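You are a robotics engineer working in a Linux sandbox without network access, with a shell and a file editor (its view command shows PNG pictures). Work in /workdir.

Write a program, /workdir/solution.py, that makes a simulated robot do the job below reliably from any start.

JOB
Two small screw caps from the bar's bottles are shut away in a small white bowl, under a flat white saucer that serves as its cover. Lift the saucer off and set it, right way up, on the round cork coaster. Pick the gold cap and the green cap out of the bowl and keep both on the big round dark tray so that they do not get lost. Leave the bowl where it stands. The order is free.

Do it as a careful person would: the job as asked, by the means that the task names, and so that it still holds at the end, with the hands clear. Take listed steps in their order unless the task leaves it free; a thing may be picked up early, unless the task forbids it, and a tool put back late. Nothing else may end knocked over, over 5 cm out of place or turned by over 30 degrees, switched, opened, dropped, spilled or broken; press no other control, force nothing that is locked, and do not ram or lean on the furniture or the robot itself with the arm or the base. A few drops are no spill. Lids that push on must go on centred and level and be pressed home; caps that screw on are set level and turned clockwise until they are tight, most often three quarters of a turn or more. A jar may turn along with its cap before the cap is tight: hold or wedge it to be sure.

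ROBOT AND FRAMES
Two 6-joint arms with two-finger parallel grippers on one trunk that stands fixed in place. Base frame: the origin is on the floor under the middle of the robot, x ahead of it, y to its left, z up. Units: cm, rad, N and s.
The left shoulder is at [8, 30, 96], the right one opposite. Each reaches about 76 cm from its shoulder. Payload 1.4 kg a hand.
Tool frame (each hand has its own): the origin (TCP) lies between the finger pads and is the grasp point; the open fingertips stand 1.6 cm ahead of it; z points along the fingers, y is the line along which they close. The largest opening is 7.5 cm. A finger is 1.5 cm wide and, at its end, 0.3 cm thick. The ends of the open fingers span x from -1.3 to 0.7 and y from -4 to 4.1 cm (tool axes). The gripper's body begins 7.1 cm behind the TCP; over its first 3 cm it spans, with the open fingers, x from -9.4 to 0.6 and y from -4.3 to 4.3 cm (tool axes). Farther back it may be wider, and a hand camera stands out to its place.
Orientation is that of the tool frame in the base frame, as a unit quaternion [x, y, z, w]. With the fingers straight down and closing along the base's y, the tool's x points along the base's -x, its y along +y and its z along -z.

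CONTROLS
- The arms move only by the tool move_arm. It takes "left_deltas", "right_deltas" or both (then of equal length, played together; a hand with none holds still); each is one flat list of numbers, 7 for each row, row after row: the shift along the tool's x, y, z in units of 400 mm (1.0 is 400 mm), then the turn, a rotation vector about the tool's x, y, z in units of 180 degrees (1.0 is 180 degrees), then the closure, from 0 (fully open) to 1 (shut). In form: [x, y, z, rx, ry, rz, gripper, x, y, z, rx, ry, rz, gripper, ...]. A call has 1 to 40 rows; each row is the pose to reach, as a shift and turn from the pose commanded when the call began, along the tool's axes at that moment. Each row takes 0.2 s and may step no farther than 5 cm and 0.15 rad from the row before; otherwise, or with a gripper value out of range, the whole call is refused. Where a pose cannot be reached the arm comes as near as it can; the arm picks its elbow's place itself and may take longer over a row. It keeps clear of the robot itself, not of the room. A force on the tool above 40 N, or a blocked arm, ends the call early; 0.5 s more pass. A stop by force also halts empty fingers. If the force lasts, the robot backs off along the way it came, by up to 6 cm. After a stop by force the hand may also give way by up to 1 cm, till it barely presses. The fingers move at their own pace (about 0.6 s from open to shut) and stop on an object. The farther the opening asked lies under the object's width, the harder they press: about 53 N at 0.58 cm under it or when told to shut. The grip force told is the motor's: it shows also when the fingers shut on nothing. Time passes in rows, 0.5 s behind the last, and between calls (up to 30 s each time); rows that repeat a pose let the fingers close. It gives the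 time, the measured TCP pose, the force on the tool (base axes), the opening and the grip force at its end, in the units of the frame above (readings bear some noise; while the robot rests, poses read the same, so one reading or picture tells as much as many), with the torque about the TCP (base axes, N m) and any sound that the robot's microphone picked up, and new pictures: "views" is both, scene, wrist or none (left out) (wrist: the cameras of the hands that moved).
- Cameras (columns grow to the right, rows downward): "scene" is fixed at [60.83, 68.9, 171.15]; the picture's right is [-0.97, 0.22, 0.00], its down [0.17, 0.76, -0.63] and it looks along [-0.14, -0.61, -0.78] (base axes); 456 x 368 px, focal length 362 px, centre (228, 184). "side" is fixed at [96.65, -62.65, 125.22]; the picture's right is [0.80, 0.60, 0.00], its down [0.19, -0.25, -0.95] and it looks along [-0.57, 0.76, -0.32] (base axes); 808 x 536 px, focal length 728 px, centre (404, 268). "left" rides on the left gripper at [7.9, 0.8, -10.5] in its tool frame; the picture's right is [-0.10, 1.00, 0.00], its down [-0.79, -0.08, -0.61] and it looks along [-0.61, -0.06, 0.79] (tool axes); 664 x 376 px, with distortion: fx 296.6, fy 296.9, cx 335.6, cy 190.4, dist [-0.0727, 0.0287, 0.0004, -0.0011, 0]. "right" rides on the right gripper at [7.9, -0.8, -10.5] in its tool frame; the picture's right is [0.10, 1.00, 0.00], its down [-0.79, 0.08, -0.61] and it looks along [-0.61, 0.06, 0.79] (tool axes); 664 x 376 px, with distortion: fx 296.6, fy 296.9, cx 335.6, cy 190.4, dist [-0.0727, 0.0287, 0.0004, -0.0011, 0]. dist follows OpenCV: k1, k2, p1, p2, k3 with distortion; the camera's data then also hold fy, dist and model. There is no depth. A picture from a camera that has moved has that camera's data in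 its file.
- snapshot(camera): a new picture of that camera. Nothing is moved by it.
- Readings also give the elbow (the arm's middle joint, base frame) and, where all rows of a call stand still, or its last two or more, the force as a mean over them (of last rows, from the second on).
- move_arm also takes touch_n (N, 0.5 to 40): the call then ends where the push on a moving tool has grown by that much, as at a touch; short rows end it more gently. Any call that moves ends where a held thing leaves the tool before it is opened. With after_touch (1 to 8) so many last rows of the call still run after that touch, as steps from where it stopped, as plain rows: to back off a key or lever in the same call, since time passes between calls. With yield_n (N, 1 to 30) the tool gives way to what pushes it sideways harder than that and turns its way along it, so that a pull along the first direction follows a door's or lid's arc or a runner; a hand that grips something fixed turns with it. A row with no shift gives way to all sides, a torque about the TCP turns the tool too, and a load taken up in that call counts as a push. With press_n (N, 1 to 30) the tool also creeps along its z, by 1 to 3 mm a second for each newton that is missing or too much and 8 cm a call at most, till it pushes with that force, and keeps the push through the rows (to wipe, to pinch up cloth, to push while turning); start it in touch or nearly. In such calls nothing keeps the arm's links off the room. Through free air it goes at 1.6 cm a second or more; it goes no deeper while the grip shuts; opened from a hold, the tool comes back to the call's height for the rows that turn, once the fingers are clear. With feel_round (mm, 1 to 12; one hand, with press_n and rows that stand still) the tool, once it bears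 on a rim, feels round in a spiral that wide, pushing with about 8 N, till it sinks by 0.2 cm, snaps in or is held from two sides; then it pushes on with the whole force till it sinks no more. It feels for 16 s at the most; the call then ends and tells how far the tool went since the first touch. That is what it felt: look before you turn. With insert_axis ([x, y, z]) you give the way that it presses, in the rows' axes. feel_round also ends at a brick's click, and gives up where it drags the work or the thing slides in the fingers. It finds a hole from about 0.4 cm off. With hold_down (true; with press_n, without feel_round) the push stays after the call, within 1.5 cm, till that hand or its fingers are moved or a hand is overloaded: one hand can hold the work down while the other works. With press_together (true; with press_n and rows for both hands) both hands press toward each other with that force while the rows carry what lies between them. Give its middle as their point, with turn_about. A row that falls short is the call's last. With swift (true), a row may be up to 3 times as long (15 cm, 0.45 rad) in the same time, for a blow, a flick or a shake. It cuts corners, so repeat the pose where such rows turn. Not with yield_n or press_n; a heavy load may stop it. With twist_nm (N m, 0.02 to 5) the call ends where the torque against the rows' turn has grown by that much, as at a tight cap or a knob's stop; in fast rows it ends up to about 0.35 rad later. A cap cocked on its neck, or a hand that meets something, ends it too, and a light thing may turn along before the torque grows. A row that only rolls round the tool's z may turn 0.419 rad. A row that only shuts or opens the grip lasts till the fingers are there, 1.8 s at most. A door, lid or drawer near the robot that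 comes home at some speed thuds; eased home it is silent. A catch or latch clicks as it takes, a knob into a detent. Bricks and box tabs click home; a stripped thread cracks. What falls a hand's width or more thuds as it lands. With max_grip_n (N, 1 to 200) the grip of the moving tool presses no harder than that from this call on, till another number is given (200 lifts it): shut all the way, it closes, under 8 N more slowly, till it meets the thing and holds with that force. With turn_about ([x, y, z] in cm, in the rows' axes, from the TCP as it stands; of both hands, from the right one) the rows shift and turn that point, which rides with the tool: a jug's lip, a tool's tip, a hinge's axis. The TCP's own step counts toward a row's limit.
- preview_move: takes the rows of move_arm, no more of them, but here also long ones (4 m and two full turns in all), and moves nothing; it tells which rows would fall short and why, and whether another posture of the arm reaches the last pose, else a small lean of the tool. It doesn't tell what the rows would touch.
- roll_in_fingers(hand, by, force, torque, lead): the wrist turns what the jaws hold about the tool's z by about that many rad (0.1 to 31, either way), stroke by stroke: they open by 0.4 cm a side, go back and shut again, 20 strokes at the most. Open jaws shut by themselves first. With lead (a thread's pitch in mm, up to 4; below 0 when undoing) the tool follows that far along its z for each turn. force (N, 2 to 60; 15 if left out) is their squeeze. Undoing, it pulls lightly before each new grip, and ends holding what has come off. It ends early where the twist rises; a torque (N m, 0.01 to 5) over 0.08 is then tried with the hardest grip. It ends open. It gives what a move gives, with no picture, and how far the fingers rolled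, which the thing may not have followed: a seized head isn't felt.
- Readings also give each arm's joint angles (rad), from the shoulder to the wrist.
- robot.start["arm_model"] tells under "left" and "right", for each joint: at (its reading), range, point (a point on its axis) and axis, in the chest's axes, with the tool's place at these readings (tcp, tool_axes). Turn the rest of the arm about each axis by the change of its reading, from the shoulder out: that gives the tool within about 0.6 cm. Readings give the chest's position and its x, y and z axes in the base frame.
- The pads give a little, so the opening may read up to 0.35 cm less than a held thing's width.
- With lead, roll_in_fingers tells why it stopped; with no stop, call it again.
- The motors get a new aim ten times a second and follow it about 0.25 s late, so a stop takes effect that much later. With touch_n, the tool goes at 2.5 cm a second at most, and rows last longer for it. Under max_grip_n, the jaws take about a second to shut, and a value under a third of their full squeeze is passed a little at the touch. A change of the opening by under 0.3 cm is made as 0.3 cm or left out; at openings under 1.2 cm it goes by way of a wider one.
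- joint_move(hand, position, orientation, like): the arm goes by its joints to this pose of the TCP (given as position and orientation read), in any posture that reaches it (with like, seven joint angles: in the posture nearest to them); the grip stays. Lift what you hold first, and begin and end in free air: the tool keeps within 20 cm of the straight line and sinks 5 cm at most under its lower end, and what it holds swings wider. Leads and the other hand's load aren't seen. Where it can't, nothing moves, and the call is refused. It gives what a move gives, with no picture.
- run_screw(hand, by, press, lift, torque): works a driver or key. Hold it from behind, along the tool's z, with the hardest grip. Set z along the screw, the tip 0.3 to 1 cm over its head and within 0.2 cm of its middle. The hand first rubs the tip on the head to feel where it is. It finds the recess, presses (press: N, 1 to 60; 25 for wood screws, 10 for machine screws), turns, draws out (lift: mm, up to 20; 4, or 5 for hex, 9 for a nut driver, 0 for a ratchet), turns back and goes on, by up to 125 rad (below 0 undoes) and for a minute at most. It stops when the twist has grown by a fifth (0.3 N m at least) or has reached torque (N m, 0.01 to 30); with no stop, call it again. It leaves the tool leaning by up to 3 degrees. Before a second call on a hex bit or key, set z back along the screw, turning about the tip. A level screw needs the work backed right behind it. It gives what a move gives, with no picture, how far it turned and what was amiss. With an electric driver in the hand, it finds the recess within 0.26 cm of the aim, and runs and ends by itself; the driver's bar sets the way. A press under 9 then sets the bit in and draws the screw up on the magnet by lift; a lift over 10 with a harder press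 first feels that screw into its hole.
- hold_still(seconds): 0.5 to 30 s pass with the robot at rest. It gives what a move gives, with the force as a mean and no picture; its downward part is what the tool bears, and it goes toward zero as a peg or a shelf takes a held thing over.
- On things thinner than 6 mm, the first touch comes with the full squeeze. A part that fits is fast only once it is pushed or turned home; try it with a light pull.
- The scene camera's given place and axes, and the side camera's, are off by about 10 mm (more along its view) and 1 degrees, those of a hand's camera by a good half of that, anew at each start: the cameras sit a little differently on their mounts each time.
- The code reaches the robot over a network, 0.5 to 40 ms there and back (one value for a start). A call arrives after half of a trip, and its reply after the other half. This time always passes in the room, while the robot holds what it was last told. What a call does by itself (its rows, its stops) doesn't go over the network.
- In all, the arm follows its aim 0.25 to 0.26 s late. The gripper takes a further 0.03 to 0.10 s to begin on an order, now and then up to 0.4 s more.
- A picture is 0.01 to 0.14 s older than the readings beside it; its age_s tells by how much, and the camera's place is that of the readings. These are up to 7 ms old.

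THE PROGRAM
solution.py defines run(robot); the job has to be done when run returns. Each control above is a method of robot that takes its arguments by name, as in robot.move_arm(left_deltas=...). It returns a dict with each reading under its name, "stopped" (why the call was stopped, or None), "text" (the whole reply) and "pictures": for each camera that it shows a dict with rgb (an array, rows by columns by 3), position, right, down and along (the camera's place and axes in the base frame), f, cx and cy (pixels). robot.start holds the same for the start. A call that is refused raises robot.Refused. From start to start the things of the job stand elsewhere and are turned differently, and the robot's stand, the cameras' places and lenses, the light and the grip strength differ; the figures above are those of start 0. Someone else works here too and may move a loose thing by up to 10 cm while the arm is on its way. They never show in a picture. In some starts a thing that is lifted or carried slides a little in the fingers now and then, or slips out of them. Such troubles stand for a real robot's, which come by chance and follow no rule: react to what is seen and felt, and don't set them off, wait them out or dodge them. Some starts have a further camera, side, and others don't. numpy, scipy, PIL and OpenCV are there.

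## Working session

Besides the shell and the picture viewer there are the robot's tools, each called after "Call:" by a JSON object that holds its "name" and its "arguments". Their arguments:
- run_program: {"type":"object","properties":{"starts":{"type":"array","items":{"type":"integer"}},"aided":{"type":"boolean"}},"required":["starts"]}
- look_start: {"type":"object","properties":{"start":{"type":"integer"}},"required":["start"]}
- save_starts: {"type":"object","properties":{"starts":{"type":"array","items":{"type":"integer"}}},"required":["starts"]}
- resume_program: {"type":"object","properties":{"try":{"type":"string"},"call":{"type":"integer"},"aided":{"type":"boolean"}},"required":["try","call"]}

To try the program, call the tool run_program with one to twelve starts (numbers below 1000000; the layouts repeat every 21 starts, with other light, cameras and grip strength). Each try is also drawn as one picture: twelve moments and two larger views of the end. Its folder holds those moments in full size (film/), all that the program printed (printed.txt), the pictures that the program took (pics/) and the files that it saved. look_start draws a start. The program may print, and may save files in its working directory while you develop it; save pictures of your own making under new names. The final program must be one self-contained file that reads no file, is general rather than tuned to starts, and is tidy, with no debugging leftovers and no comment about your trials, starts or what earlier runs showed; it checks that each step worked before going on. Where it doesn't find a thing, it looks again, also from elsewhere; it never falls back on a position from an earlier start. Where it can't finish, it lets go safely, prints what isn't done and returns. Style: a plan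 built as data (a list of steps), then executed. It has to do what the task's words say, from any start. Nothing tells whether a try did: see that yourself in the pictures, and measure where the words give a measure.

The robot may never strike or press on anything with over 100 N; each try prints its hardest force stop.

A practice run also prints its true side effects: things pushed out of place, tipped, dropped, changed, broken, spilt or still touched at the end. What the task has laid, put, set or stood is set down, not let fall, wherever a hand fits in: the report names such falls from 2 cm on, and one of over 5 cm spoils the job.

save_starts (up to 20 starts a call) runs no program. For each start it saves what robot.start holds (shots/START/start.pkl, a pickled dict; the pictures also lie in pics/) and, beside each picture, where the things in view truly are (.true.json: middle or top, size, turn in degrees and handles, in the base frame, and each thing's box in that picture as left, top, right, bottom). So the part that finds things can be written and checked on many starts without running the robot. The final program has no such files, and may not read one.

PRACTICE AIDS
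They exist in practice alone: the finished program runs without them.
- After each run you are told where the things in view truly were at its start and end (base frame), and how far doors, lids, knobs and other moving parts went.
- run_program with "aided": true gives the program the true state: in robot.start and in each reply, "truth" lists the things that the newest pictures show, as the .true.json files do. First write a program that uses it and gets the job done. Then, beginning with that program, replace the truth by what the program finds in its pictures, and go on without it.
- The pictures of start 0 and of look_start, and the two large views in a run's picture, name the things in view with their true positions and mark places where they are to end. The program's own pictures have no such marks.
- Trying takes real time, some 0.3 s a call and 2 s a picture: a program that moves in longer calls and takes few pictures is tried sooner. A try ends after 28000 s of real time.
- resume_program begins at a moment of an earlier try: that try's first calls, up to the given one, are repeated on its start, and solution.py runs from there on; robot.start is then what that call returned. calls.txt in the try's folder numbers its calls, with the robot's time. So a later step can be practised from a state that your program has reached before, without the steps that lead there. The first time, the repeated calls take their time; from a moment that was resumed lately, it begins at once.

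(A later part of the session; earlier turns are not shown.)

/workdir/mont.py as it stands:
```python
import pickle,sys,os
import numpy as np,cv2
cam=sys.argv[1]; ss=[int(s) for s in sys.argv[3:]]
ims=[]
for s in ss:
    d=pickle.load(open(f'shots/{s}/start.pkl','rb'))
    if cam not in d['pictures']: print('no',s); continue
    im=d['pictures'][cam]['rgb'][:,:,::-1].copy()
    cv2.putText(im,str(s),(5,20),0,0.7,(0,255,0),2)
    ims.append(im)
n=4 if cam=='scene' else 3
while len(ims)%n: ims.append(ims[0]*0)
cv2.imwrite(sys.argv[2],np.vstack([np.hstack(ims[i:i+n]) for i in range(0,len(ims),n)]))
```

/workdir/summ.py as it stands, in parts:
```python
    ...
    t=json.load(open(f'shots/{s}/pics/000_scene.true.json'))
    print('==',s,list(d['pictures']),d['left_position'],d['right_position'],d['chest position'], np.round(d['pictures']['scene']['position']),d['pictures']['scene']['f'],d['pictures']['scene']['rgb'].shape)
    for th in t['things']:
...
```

View /tmp/m1.png

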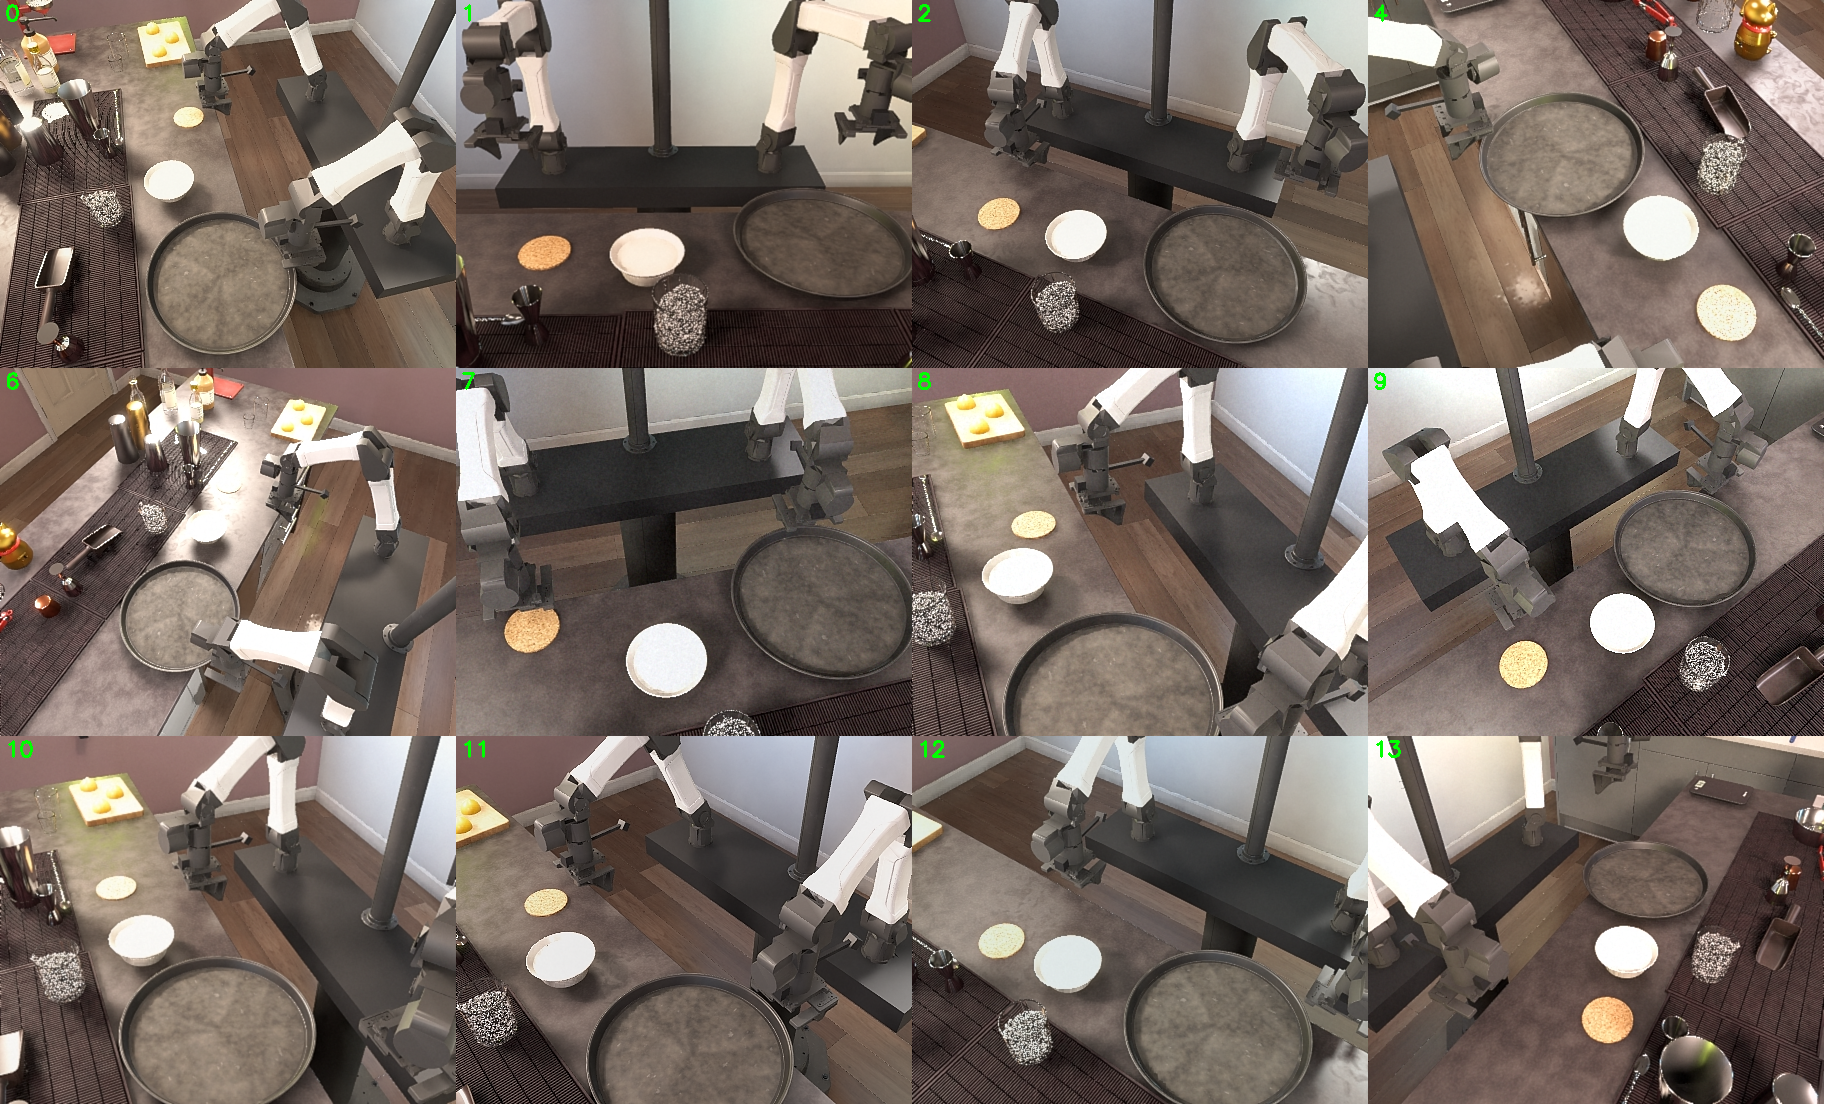

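View /tmp/m3.png

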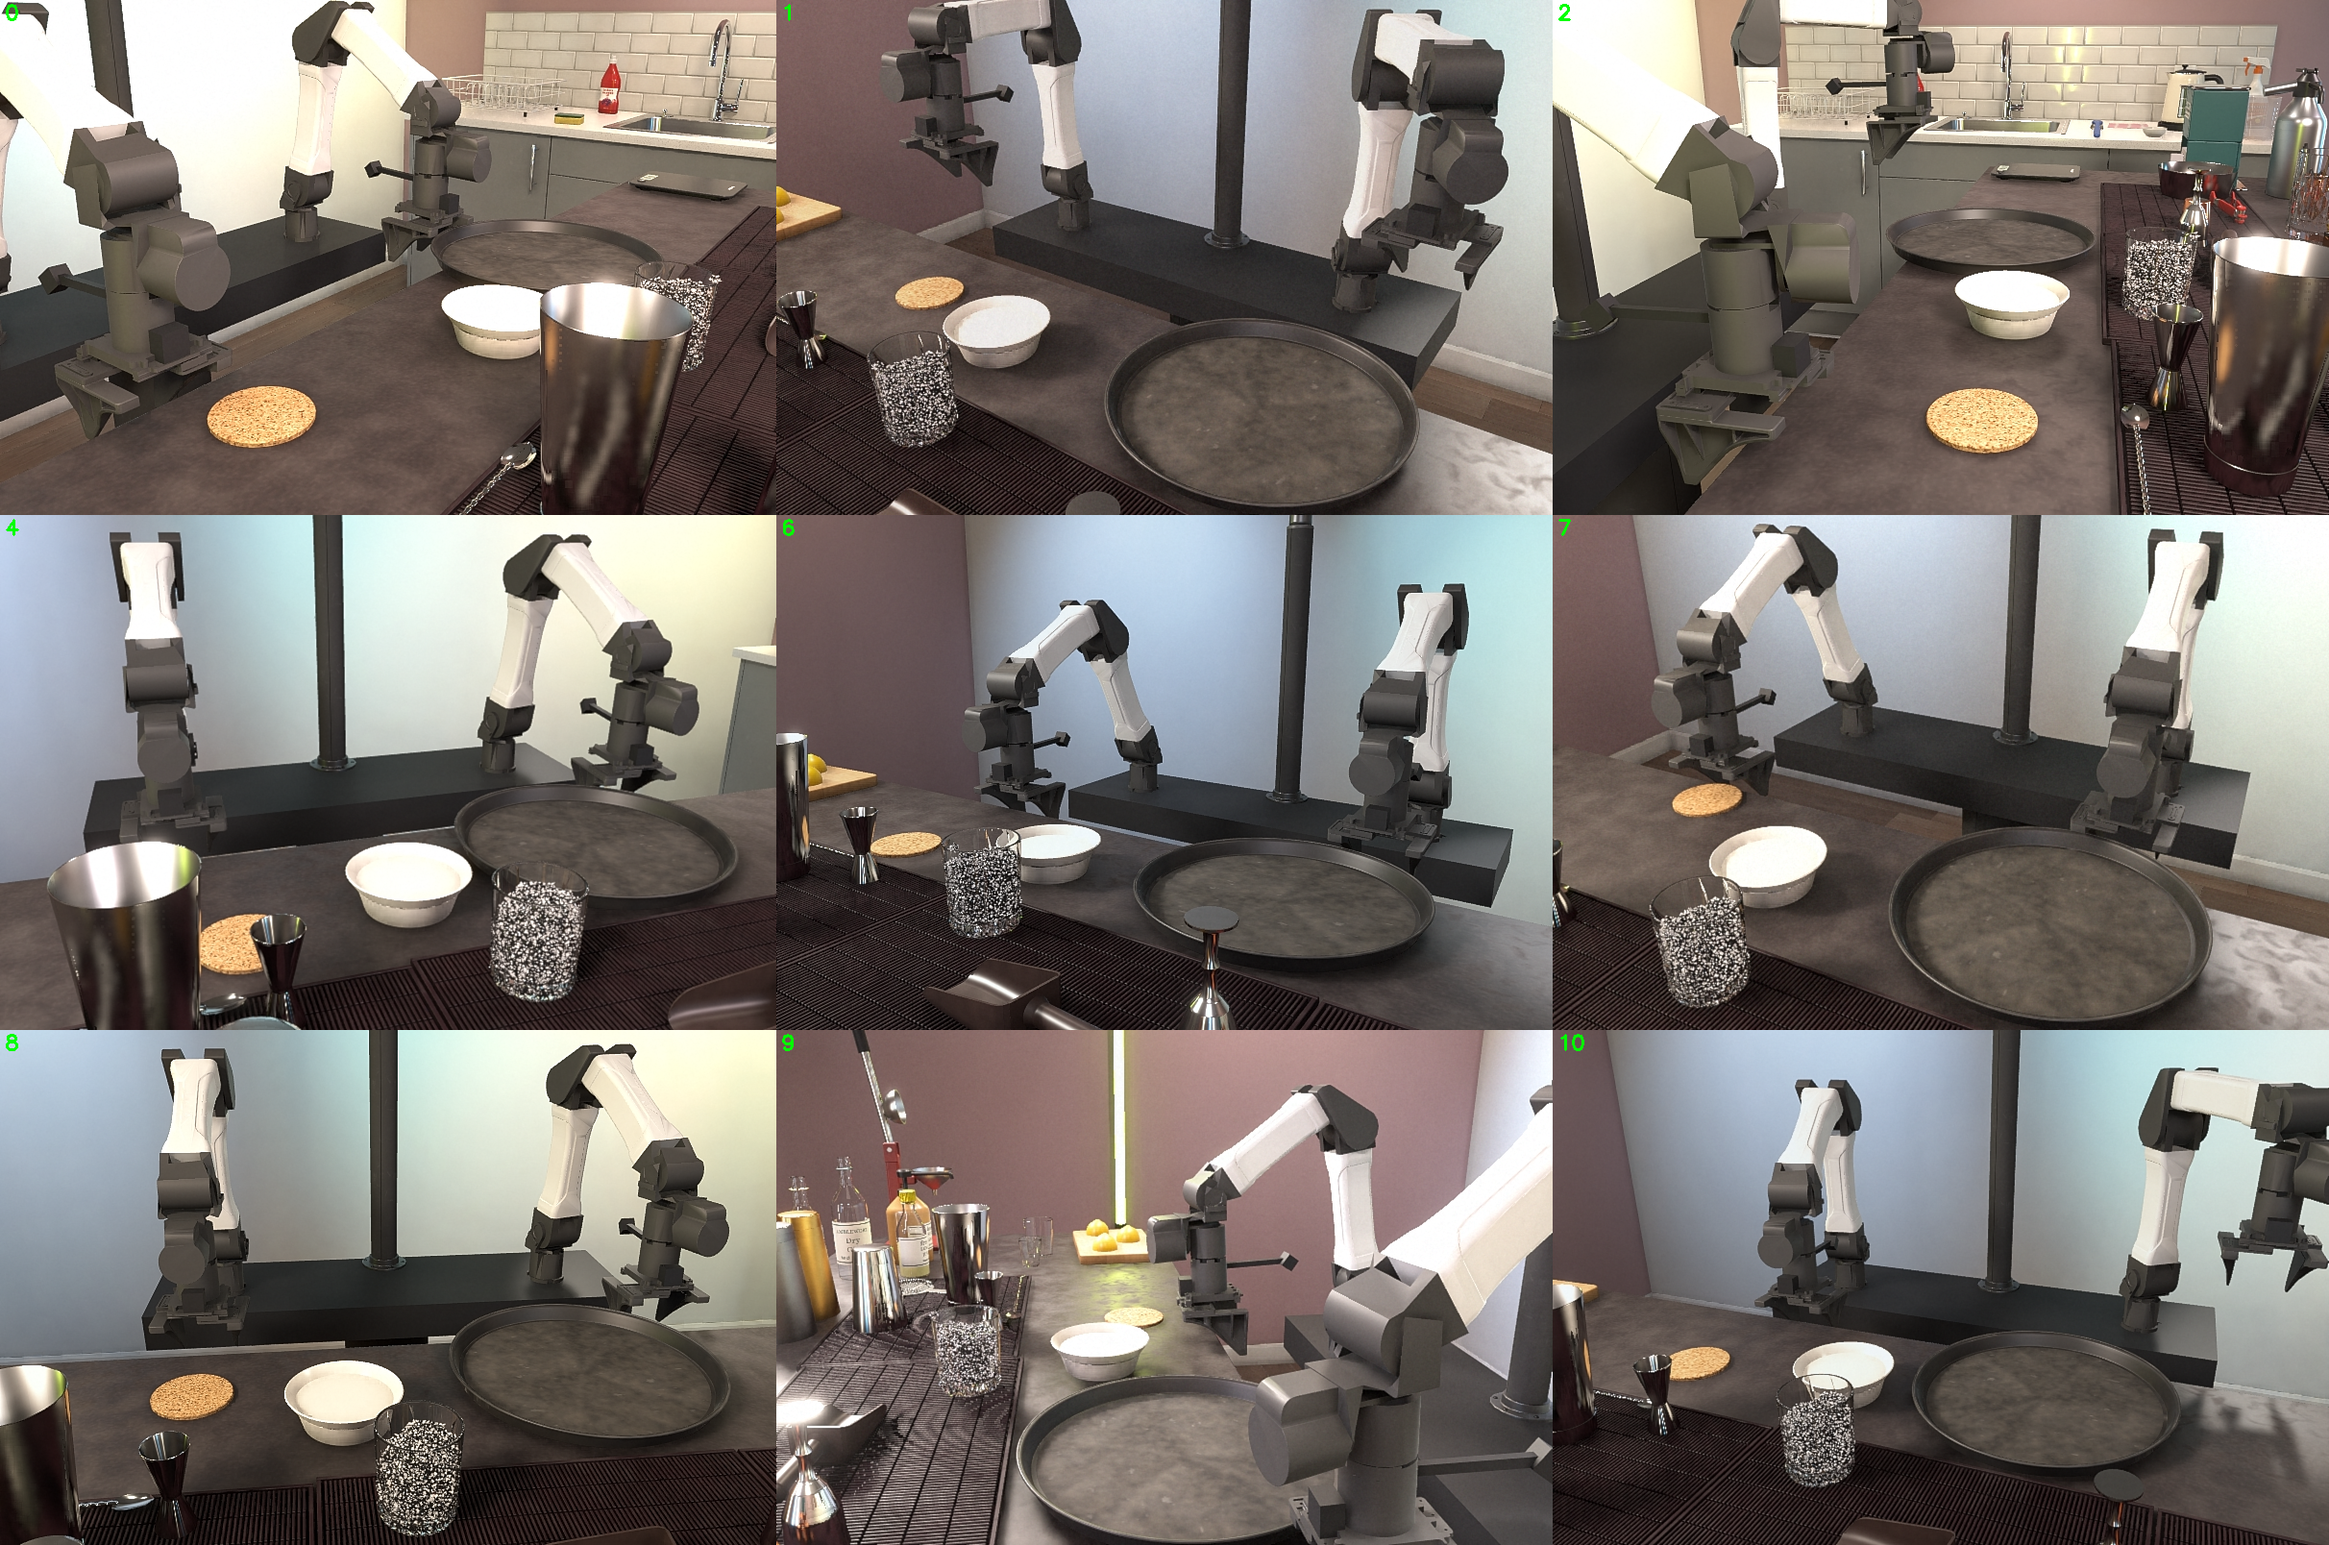

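```bash
cd /workdir; python3 - <<'E'
import pickle,json,cv2,numpy as np
ims=[]
for s in range(0,40):
    try: d=pickle.load(open(f'shots/{s}/start.pkl','rb'))
    except: continue
    if 'side' not in d['pictures']: continue
    t=json.load(open(f'shots/{s}/pics/000_side.true.json'))
    b=[x for x in t['things'] if x['name']=='lemon slice dish'][0].get('box')
    if not b: continue
    c=d['pictures']['side']
    cx,cy=(b[0]+b[2])//2,(b[1]+b[3])//2+8
    im=c['rgb'][cy-55:cy+55,cx-80:cx+80,::-1]
    if im.shape[:2]!=(110,160): continue
    im=cv2.resize(im,None,fx=3,fy=3,interpolation=cv2.INTER_CUBIC)
    cv2.putText(im,f"{s} z{c['position'][2]:.0f}",(5,20),0,0.7,(0,255,0),2)
    ims.append((c['position'][2],im))
ims.sort(key=lambda x:x[0]); ims=[i[1] for i in ims[:12]]
cv2.imwrite('/tmp/z.png',np.vstack([np.hstack(ims[i:i+4]) for i in range(0,12,4)]))
E
python3 mont.py right /tmp/m4.png 0 1 2 4 18 39; python3 mont.py left /tmp/m5.png 0 1 2 4 18 39; python3 -c "
import cv2,numpy as np
cv2.imwrite('/tmp/m4.png',np.vstack([cv2.imread('/tmp/m4.png'),cv2.imread('/tmp/m5.png')]))"
```

```text
(no output)
```

View /tmp/z.png

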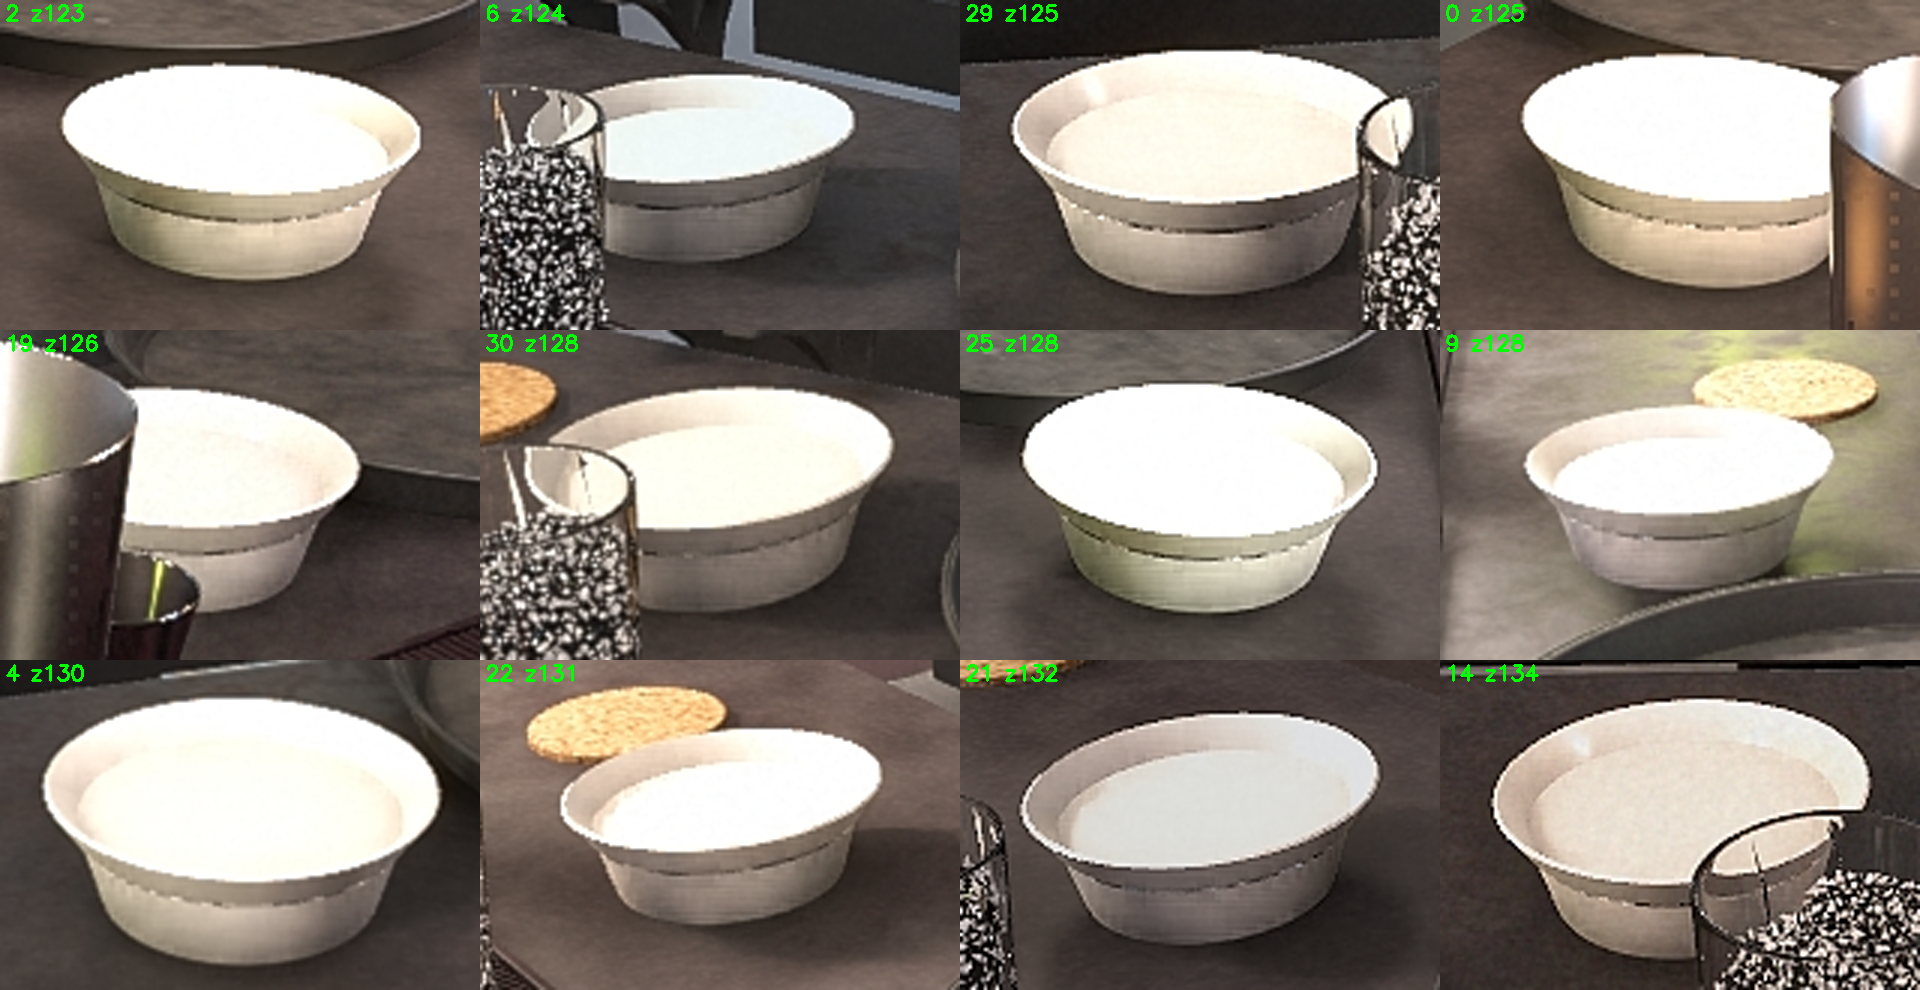

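View /tmp/m4.png

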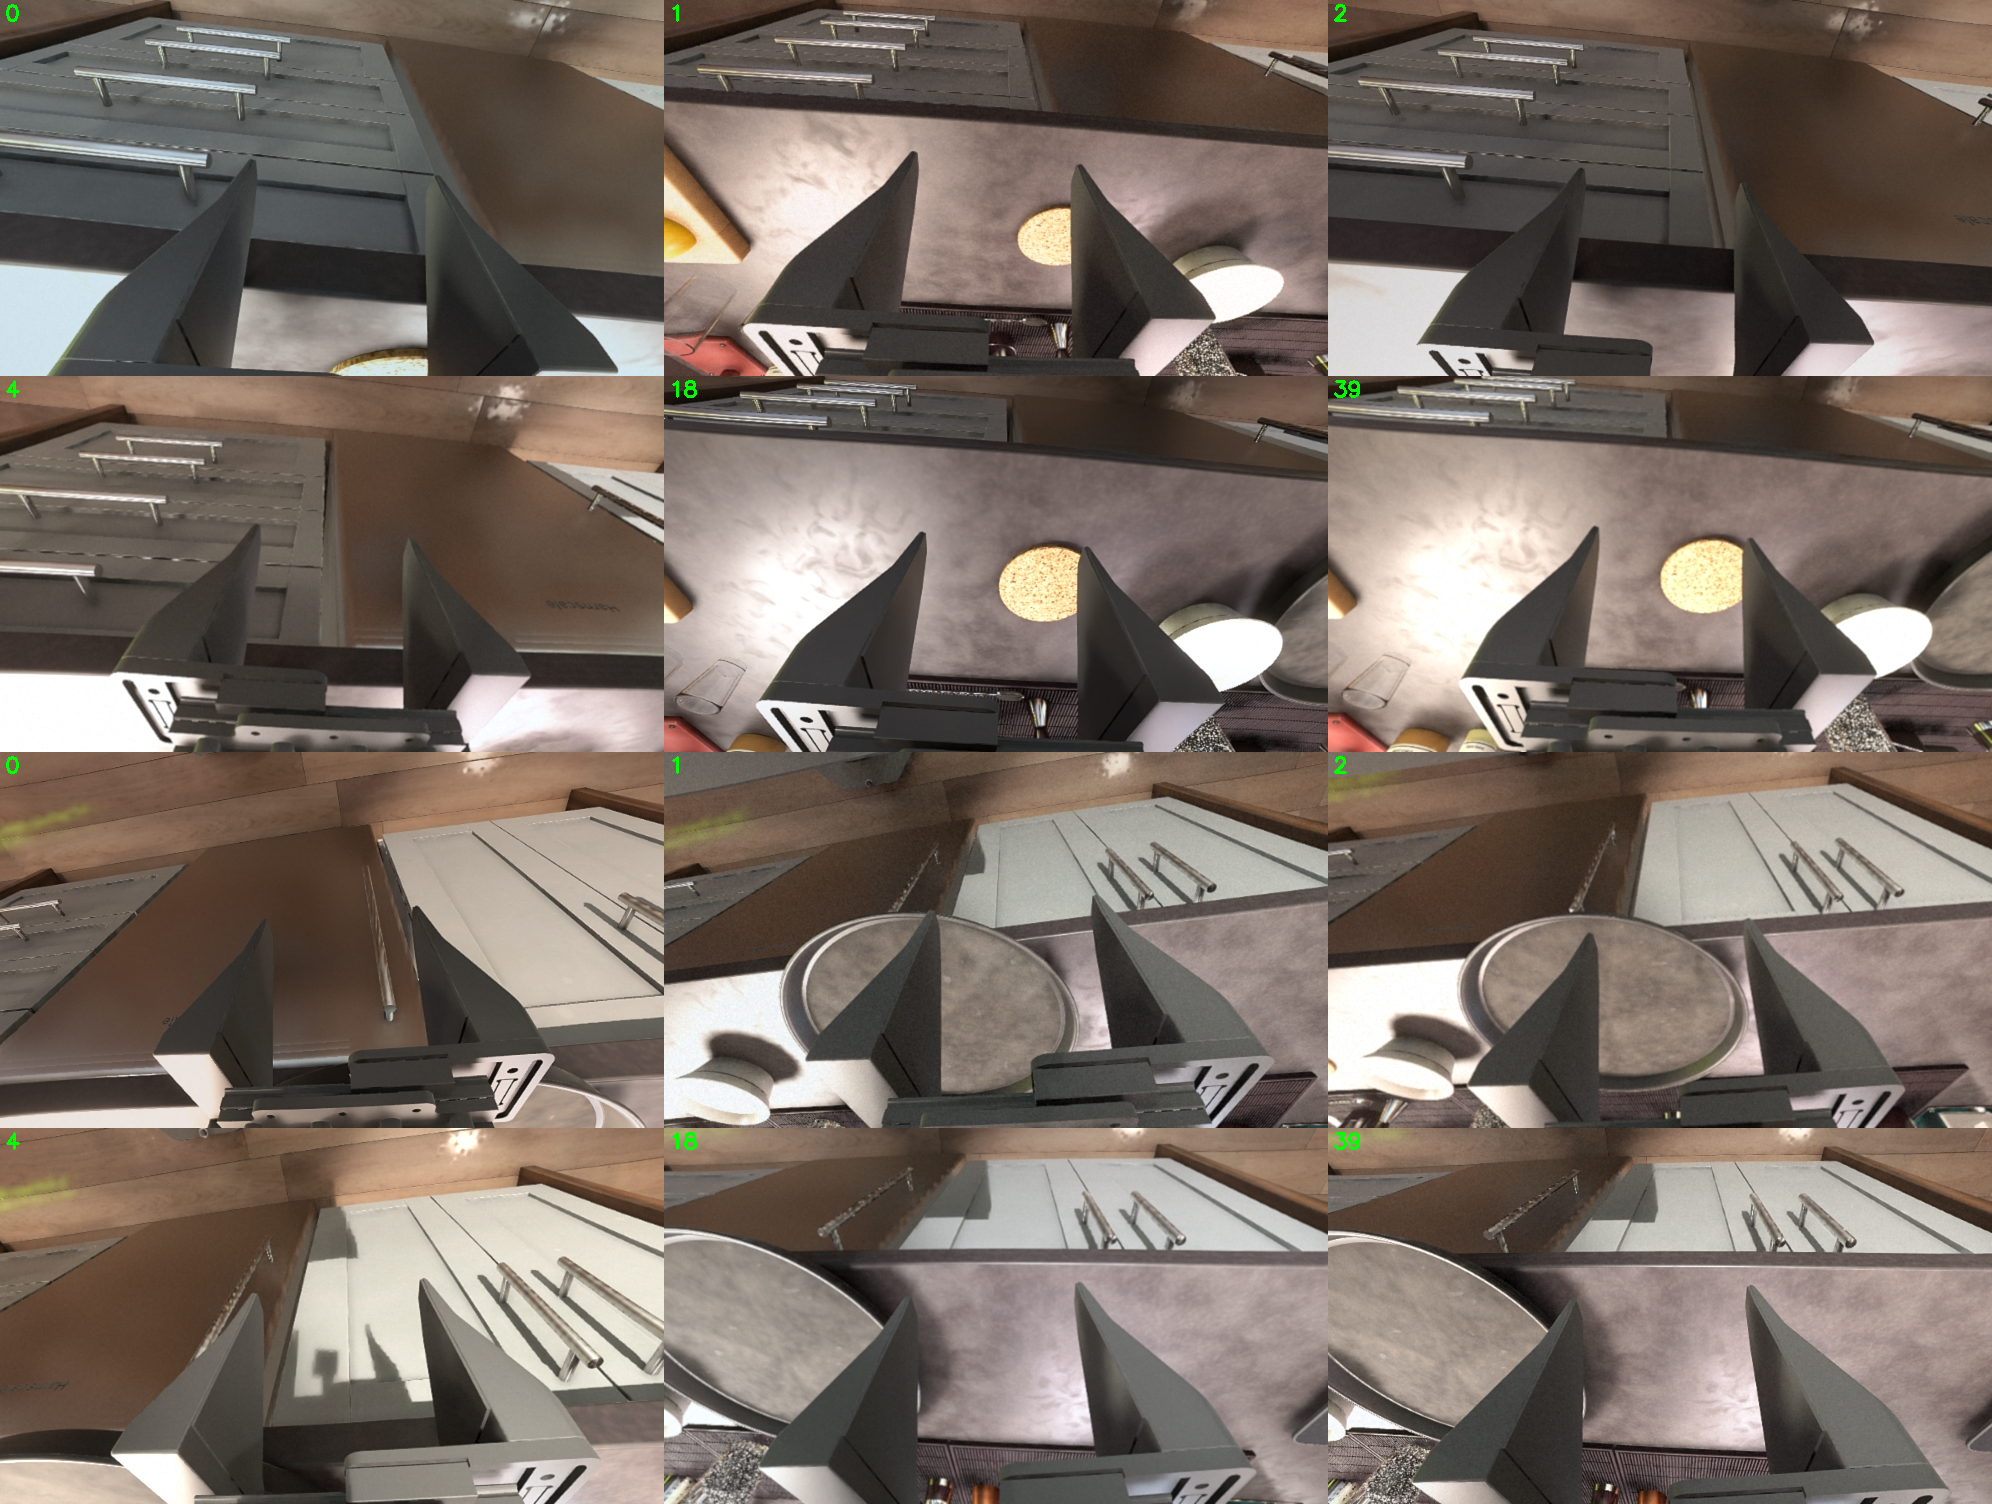

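```bash
mkdir -p /workdir/dev; cd /workdir/dev; cat > kin.py <<'E'
import numpy as np
from scipy.spatial.transform import Rotation as Rot

def unit(v):
    v=np.asarray(v,float); return v/np.linalg.norm(v)
def rotv(v): return Rot.from_rotvec(v).as_matrix()
def vecr(R): return Rot.from_matrix(R).as_rotvec()

class Model:
    def __init__(s,m,chest):
        s.at=np.array(m['at']); s.rng=np.array(m['range']); s.pt=np.array(m['point'])+chest
        s.ax=np.array(m['axis']); s.tcp=np.array(m['tcp'])+chest
        u,_,vt=np.linalg.svd(np.array(m['tool_axes']).T); s.R=u@vt
        s.j=[i for i in range(7) if np.linalg.norm(s.ax[i])>0.5]
    def fk(s,q,jac=False):
        R=np.eye(3); t=np.zeros(3); P=[];A=[]
        for i in s.j:
            a=unit(s.ax[i]); P.append(R@s.pt[i]+t); A.append(R@a)
            r=rotv(a*(q[i]-s.at[i])); t=t+R@(s.pt[i]-r@s.pt[i]); R=R@r
        p=R@s.tcp+t
        if jac:
            P=np.array(P);A=np.array(A)
            return p,R@s.R,np.vstack([np.cross(A,p-P).T,A.T]),P
        return p,R@s.R
    def ik(s,p,R,q0=None):
        q=(s.at if q0 is None else np.array(q0)).copy()
        W=np.array([1,1,1,20,20,20.])
        for it in range(60):
            p0,R0,J,_=s.fk(q,True)
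            e=np.r_[p-p0,vecr(R@R0.T)]*W
            if np.linalg.norm(e)<0.02: break
            J=J*W[:,None]
            d=np.linalg.solve(J.T@J+1.0*np.eye(6),J.T@e)
            d*=min(1,0.4/np.abs(d).max())
            q[s.j]+=d; q=np.clip(q,s.rng[:,0],s.rng[:,1])
        return q,np.linalg.norm(e)

def frame(yaw,tilt,roll=0.0):
    u=np.array([np.cos(yaw),np.sin(yaw),0]); up=np.array([0,0,1.])
    z=u*np.sin(tilt)-up*np.cos(tilt); y=np.cross(up,u); x=np.cross(y,z)
    return np.c_[x,y,z]@rotv([0,0,roll])
E
cat > t1.py <<'E'
from kin import *
import pickle
d=pickle.load(open('../shots/0/start.pkl','rb'))
M={h:Model(d['arm_model'][h],np.array(d['chest position'])) for h in('left','right')}
m=M['right']
print(m.fk(m.at))
for z in (91.2,94.7,100):
  for roll in (0,90,-90):
    row=[]
    for tilt in (0,10,20,25,30,35,40,45,50,55):
        best=None
        q=None
        for r in np.arange(35,80,0.5):
            q,e=m.ik(np.array([6+r,-30,z]),frame(0,np.radians(tilt),np.radians(roll)),q)
            if e<0.1 and q[3]>0.55: best=r; qb=q.copy()
            elif best: break
        row.append(f'{tilt}:{best}')
    print(z,roll,*row,qb.round(2))
E
python3 t1.py
```

```text
(array([ 39.74, -30.03,  88.5 ]), array([[-9.99998190e-01, -1.07026773e-04,  1.89957456e-03],
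       [-9.29673889e-05,  9.99972616e-01,  7.39987900e-03],
       [-1.90031453e-03,  7.39968901e-03, -9.99970816e-01]]))
91.2 0 0:44.5 10:48.5 20:53.0 25:55.5 30:57.5 35:60.0 40:62.0 45:64.5 50:66.5 55:68.5 [-0.    1.16  0.    0.58  0.45  1.57 -0.  ]
91.2 90 0:48.5 10:53.0 20:57.5 25:60.0 30:62.0 35:64.0 40:66.0 45:68.0 50:70.0 55:71.5 [-0.08  1.22  0.    0.6   0.36  1.51  1.53]
91.2 -90 0:48.5 10:53.0 20:57.5 25:60.0 30:62.0 35:64.0 40:66.0 45:68.0 50:70.0 55:71.5 [ 0.08  1.22  0.    0.6   0.36  1.63 -1.53]
94.7 0 0:42.0 10:47.0 20:51.5 25:54.0 30:56.0 35:58.5 40:61.0 45:63.0 50:65.5 55:67.5 [-0.    1.09  0.    0.57  0.52  1.57 -0.  ]
94.7 90 0:46.0 10:51.5 20:56.0 25:58.5 30:60.5 35:63.0 40:65.0 45:67.0 50:69.0 55:70.5 [-0.08  1.12  0.    0.65  0.41  1.51  1.53]
94.7 -90 0:46.0 10:51.5 20:56.0 25:58.5 30:60.5 35:63.0 40:65.0 45:67.0 50:69.0 55:70.5 [ 0.08  1.12  0.    0.65  0.41  1.63 -1.53]
100 0 0:35.5 10:43.5 20:48.5 25:51.0 30:53.0 35:55.5 40:58.0 45:60.5 50:63.0 55:65.0 [-0.    0.94  0.    0.65  0.6   1.57 -0.  ]
100 90 0:39.5 10:48.0 20:53.5 25:55.5 30:58.0 35:60.5 40:63.0 45:65.0 50:67.0 55:69.0 [-0.08  1.03  0.    0.62  0.54  1.51  1.53]
100 -90 0:39.5 10:48.0 20:53.5 25:55.5 30:58.0 35:60.5 40:63.0 45:65.0 50:67.0 55:69.0 [ 0.08  1.03  0.    0.62  0.54  1.64 -1.53]
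```

```bash
cd /workdir/dev; cat > exlib.py <<'E'
import pickle
np.set_printoptions(precision=2,suppress=True,linewidth=200)
class X:
    def __init__(s,robot):
        s.robot=robot; s.r=dict(robot.start); s.log=[('start',None,robot.start)]
        s.grip={h:1-s.r[h+'_opening']/7.5 for h in('left','right')}
        s.grip={h:min(1,max(0,g)) for h,g in s.grip.items()}
        s.truth={}; s.note(robot.start)
        s.cmd={h:s.pose(h) for h in s.grip}
    def note(s,r):
        s.r.update(r)
        t=r.get('truth') or []
        if isinstance(t,dict): t=t.get('things',[])
        for th in t: s.truth[th['name']]=th
    def pose(s,h): return np.array(s.r[h+'_position']),Rot.from_quat(s.r[h+'_orientation']).as_matrix()
    def go(s,h,p=None,R=None,g=None,step=3.0,turn=0.13,hold=0,tag='',**kw):
        p0,R0=s.pose(h); pc,Rc=s.cmd[h]
        p=p0 if p is None else np.array(p,float); R=R0 if R is None else R
        d=R0.T@(p-p0); w=vecr(R0.T@R)
        n=int(max(1,np.ceil(np.linalg.norm(d)/step),np.ceil(np.linalg.norm(w)/turn)))
        if g is not None: s.grip[h]=g
        rows=[np.r_[d*k/n/40,w*k/n/np.pi,s.grip[h]] for k in list(range(1,n+1))+[n]*hold]
        r=s.robot.move_arm(**{h+'_deltas':[float(v) for v in np.concatenate(rows)]},**kw)
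        s.cmd[h]=(pc+Rc@d,Rc@rotv(w))
        s.note(r); s.log.append((tag,s.cmd[h],r))
        p1,R1=s.pose(h)
        print(tag,h,'want',p,'err',p1-p,'rot',np.degrees(vecr(R1@R.T)),'cmd-meas',s.cmd[h][0]-p1,'F',r[h+'_force'],'open',r[h+'_opening'],r[h+'_grasp_force'],r['stopped'],'t',r['time_s'])
        return r
    def snap(s,c,tag=''):
        r=s.robot.snapshot(camera=c); s.note(r); s.log.append((tag,None,r)); return r
    def save(s): pickle.dump(s.log,open('log.pkl','wb'))
E
cat > e1.py <<'E'
def run(robot):
    x=X(robot)
    try: go(x)
    finally: x.save()
def go(x):
    for h in('left','right'):
        p,R=x.pose(h); r=x.go(h,[p[0],p[1],104],tag='up')
    print(r['text'])
    r=x.snap('scene'); print(r['text']); print(r.keys())
    C=np.array(x.truth['lemon slice dish']['centre']); C[2]=94.7
    K=np.array(x.truth['spare coaster']['centre'])
    h='right'; up=np.array([0,0,1.])
    yaw=np.arctan2(C[1]+30,C[0]-6); u=np.array([np.cos(yaw),np.sin(yaw),0])
    R=frame(yaw,np.radians(38),np.radians(90)); z=R[:,2]
    P=C-6.7*u
    x.go(h,P-z*16,frame(yaw,np.radians(38),0),views='wrist',tag='v0')
    x.go(h,P-z*16,R,views='wrist',tag='v1')
    x.go(h,P-z*10,R,views='wrist',tag='v2')
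    x.go(h,P-z*5,R,g=0.6,views='wrist',tag='v3')
    x.go(h,P-z*3,R,g=0.6,views='wrist',tag='v4'); x.snap('side')
    x.go(h,P-z*0.3,R,g=0.6,step=1,views='wrist',tag='v5'); x.snap('side')
    r=x.go(h,g=1,hold=3,views='wrist',tag='shut'); x.snap('side'); print(r['text'])
    x.go(h,x.pose(h)[0]+up*2.5,R,step=1,views='wrist',tag='lift'); x.snap('side')
    yaw=np.arctan2(K[1]+30,K[0]-6); u=np.array([np.cos(yaw),np.sin(yaw),0])
    R=frame(yaw,np.radians(38),np.radians(90)); z=R[:,2]
    P=K-6.7*u; P[2]=92.4
    x.go(h,P+up*4.5,R,step=2,views='wrist',tag='over'); x.snap('side')
    r=x.go(h,P-up*0.5,R,step=0.5,touch_n=6,views='wrist',tag='down'); x.snap('side'); print(r['text'])
    x.go(h,g=0.75,hold=2,views='wrist',tag='open')
    x.go(h,x.pose(h)[0]-z*10,R,step=1.5,views='wrist',tag='back'); x.snap('side')
    x.snap('scene')
    yaw=np.arctan2(C[1]+30,C[0]-6); u=np.array([np.cos(yaw),np.sin(yaw),0])
    C[2]=91
    x.go(h,C-u*14+up*12,frame(yaw,np.radians(35),0),g=0,views='wrist',tag='b0')
    x.go(h,C-u*6+up*10,frame(yaw,np.radians(35),0),g=0,views='wrist',tag='b1')
    x.go(h,C-u*5+up*5,frame(yaw,np.radians(35),0),g=0,views='wrist',tag='b2')
    x.snap('side')
    for k,v in x.truth.items(): print(v)
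E
cat kin.py exlib.py e1.py > ../solution.py
```

```text
(no output)
```

Call:
{"name": "run_program", "arguments": {"starts": [2], "aided": true}}

```text
start 2: the program ran to its end; ended at 28 s after 27 calls; force stops 0; side effects: none; picture: runs/003_start2/film.png
truly, at the start (base frame, cm): lemon slice dish middle [53.0, 4.0, 93.8], turned 90.0 degrees; spare coaster middle [53.1, -18.3, 90.3], turned -143.0 degrees; round tray middle [45.5, 36.4, 91.2], turned 95.0 degrees; bar spoon middle [66.6, -29.5, 91.4], turned 91.0 degrees; berry bowl middle [53.0, 4.0, 91.4], turned 90.0 degrees; top bar drawer unit drawer middle [59.5, -49.5, 77.7], slid to 0.0 (shut 0.0, open 47.5); spirit measure middle [69.5, -12.5, 95.4], turned 90.0 degrees
truly, at the end (base frame, cm): lemon slice dish middle [53.7, -17.9, 91.5], turned 68.0 degrees; spare coaster middle [53.1, -18.3, 90.3], turned -143.0 degrees; lid middle [51.0, 4.0, 91.5], turned 90.0 degrees; round tray middle [45.5, 36.4, 91.2], turned 95.0 degrees; lid middle [55.0, 4.0, 91.5], turned 90.0 degrees; berry bowl middle [53.0, 4.0, 91.4], turned 90.0 degrees; cut rocks glass middle [70.0, 10.0, 95.8], turned 80.0 degrees; spirit measure middle [69.5, -12.5, 95.4], turned 90.0 degrees; bar spoon middle [66.6, -29.5, 91.4], turned 91.0 degrees; steel shaker middle [74.5, -22.5, 99.8], turned 90.0 degrees; bar mat middle [78.8, 23.0, 90.5], turned 90.0 degrees; bar mat middle [79.8, -22.3, 90.5], turned 90.0 degrees; small shaker tin middle [87.5, -16.5, 97.4], turned 90.0 degrees; ice scoop middle [82.3, 27.8, 93.3], turned -96.0 degrees
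truly, parts that move: top bar drawer unit drawer slides from 0 (shut) to 475 (open) mm: 0 at the start, 0 to 0 on the way, 0 at the end; second bar drawer unit drawer slides from 0 (shut) to 475 (open) mm: 0 at the start, 0 to 0 on the way, 0 at the end
[ 0.32  0.   -0.02] F [-9.9, -7.4, -5.6] open 7.49 0.0 None t 27.5
b2 right want [48.95  1.07 96.  ] err [-0.05  0.09  0.38] rot [-0.38 -0.13  0.26] cmd-meas [ 0.33 -0.17 -0.41] F [4.3, 4.2, 2.6] open 7.49 0.1 None t 28.4
{'name': 'lemon slice dish', 'centre': [53.7, -17.9, 91.5], 'size': [13.6, 13.3, 1.8], 'yaw': 68.0, 'tilt': 0, 'foot_top_z': [90.6, 92.4]}
{'name': 'spare coaster', 'centre': [53.1, -18.3, 90.3], 'size': [10.0, 10.0, 0.6], 'yaw': -143.0, 'tilt': 0, 'foot_top_z': [90.0, 90.6]}
{'name': 'round tray', 'centre': [45.5, 36.4, 91.2], 'size': [35.0, 35.0, 2.4], 'yaw': 95.0, 'tilt': 0, 'foot_top_z': [90.0, 92.4]}
{'name': 'bar spoon', 'centre': [66.6, -29.5, 91.4], 'size': [29.0, 2.4, 0.7], 'yaw': 91.0, 'tilt': 0, 'foot_top_z': [91.0, 91.7], 'handles': [[66.7, -33.8, 91.3]]}
{'name': 'berry bowl', 'centre': [53.0, 4.0, 91.4], 'size': [11.2, 10.9, 2.9], 'yaw': 90.0, 'tilt': 0, 'foot_top_z': [90.0, 92.9]}
{'name': 'top bar drawer unit drawer', 'centre': [59.5, -49.5, 77.7], 'handles': [[35.0, -49.5, 79.5]], 'moves': 'slides', 'axis': [-1.0, 0.0, 0.0], 'now': 0.0, 'shut_open': [0.0, 47.5]}
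{'name': 'spirit measure', 'centre': [69.5, -12.5, 95.4], 'size': [4.4, 4.2, 8.8], 'yaw': 90.0, 'tilt': 0, 'foot_top_z': [91.0, 99.8]}
{'name': 'steel shaker', 'centre': [74.5, -22.5, 99.8], 'size': [9.2, 9.2, 17.6], 'yaw': 90.0, 'tilt': 0, 'foot_top_z': [91.0, 108.6]}
{'name': 'cut rocks glass', 'centre': [70.0, 10.0, 95.8], 'size': [8.2, 8.2, 9.6], 'yaw': 80.0, 'tilt': 0, 'foot_top_z': [91.0, 100.6]}
{'name': 'bar mat', 'centre': [79.8, -22.3, 90.5], 'size': [45.0, 30.0, 1.0], 'yaw': 90.0, 'tilt': 0, 'foot_top_z': [90.0, 91.0]}
{'name': 'small shaker tin', 'centre': [87.5, -16.5, 97.4], 'size': [8.4, 8.4, 12.8], 'yaw': 90.0, 'tilt': 0, 'foot_top_z': [91.0, 103.8]}
{'name': 'lid', 'centre': [55.0, 4.0, 91.5], 'size': [3.1, 3.1, 2.0], 'yaw': 90.0, 'tilt': 0, 'foot_top_z': [90.5, 92.5]}
{'name': 'coil strainer', 'centre': [82.2, -35.1, 91.6], 'size': [18.6, 11.2, 1.3], 'yaw': 158.0, 'tilt': 0, 'foot_top_z': [91.0, 92.3]}
{'name': 'second bar drawer unit drawer', 'centre': [59.5, -49.5, 63.4], 'handles': [[35.0, -49.5, 65.2]], 'moves': 'slides', 'axis': [-1.0, 0.0, 0.0], 'now': 0.0, 'shut_open': [0.0, 47.5]}
{'name': 'shot glass', 'centre': [65.5, -56.5, 93.0], 'size': [5.0, 4.9, 6.0], 'yaw': 90.0, 'tilt': 0, 'foot_top_z': [90.0, 96.0]}
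{'name': 'ice scoop', 'centre': [82.3, 27.8, 93.3], 'size': [21.2, 6.4, 4.6], 'yaw': -96.0, 'tilt': 0, 'foot_top_z': [91.0, 95.6]}
```

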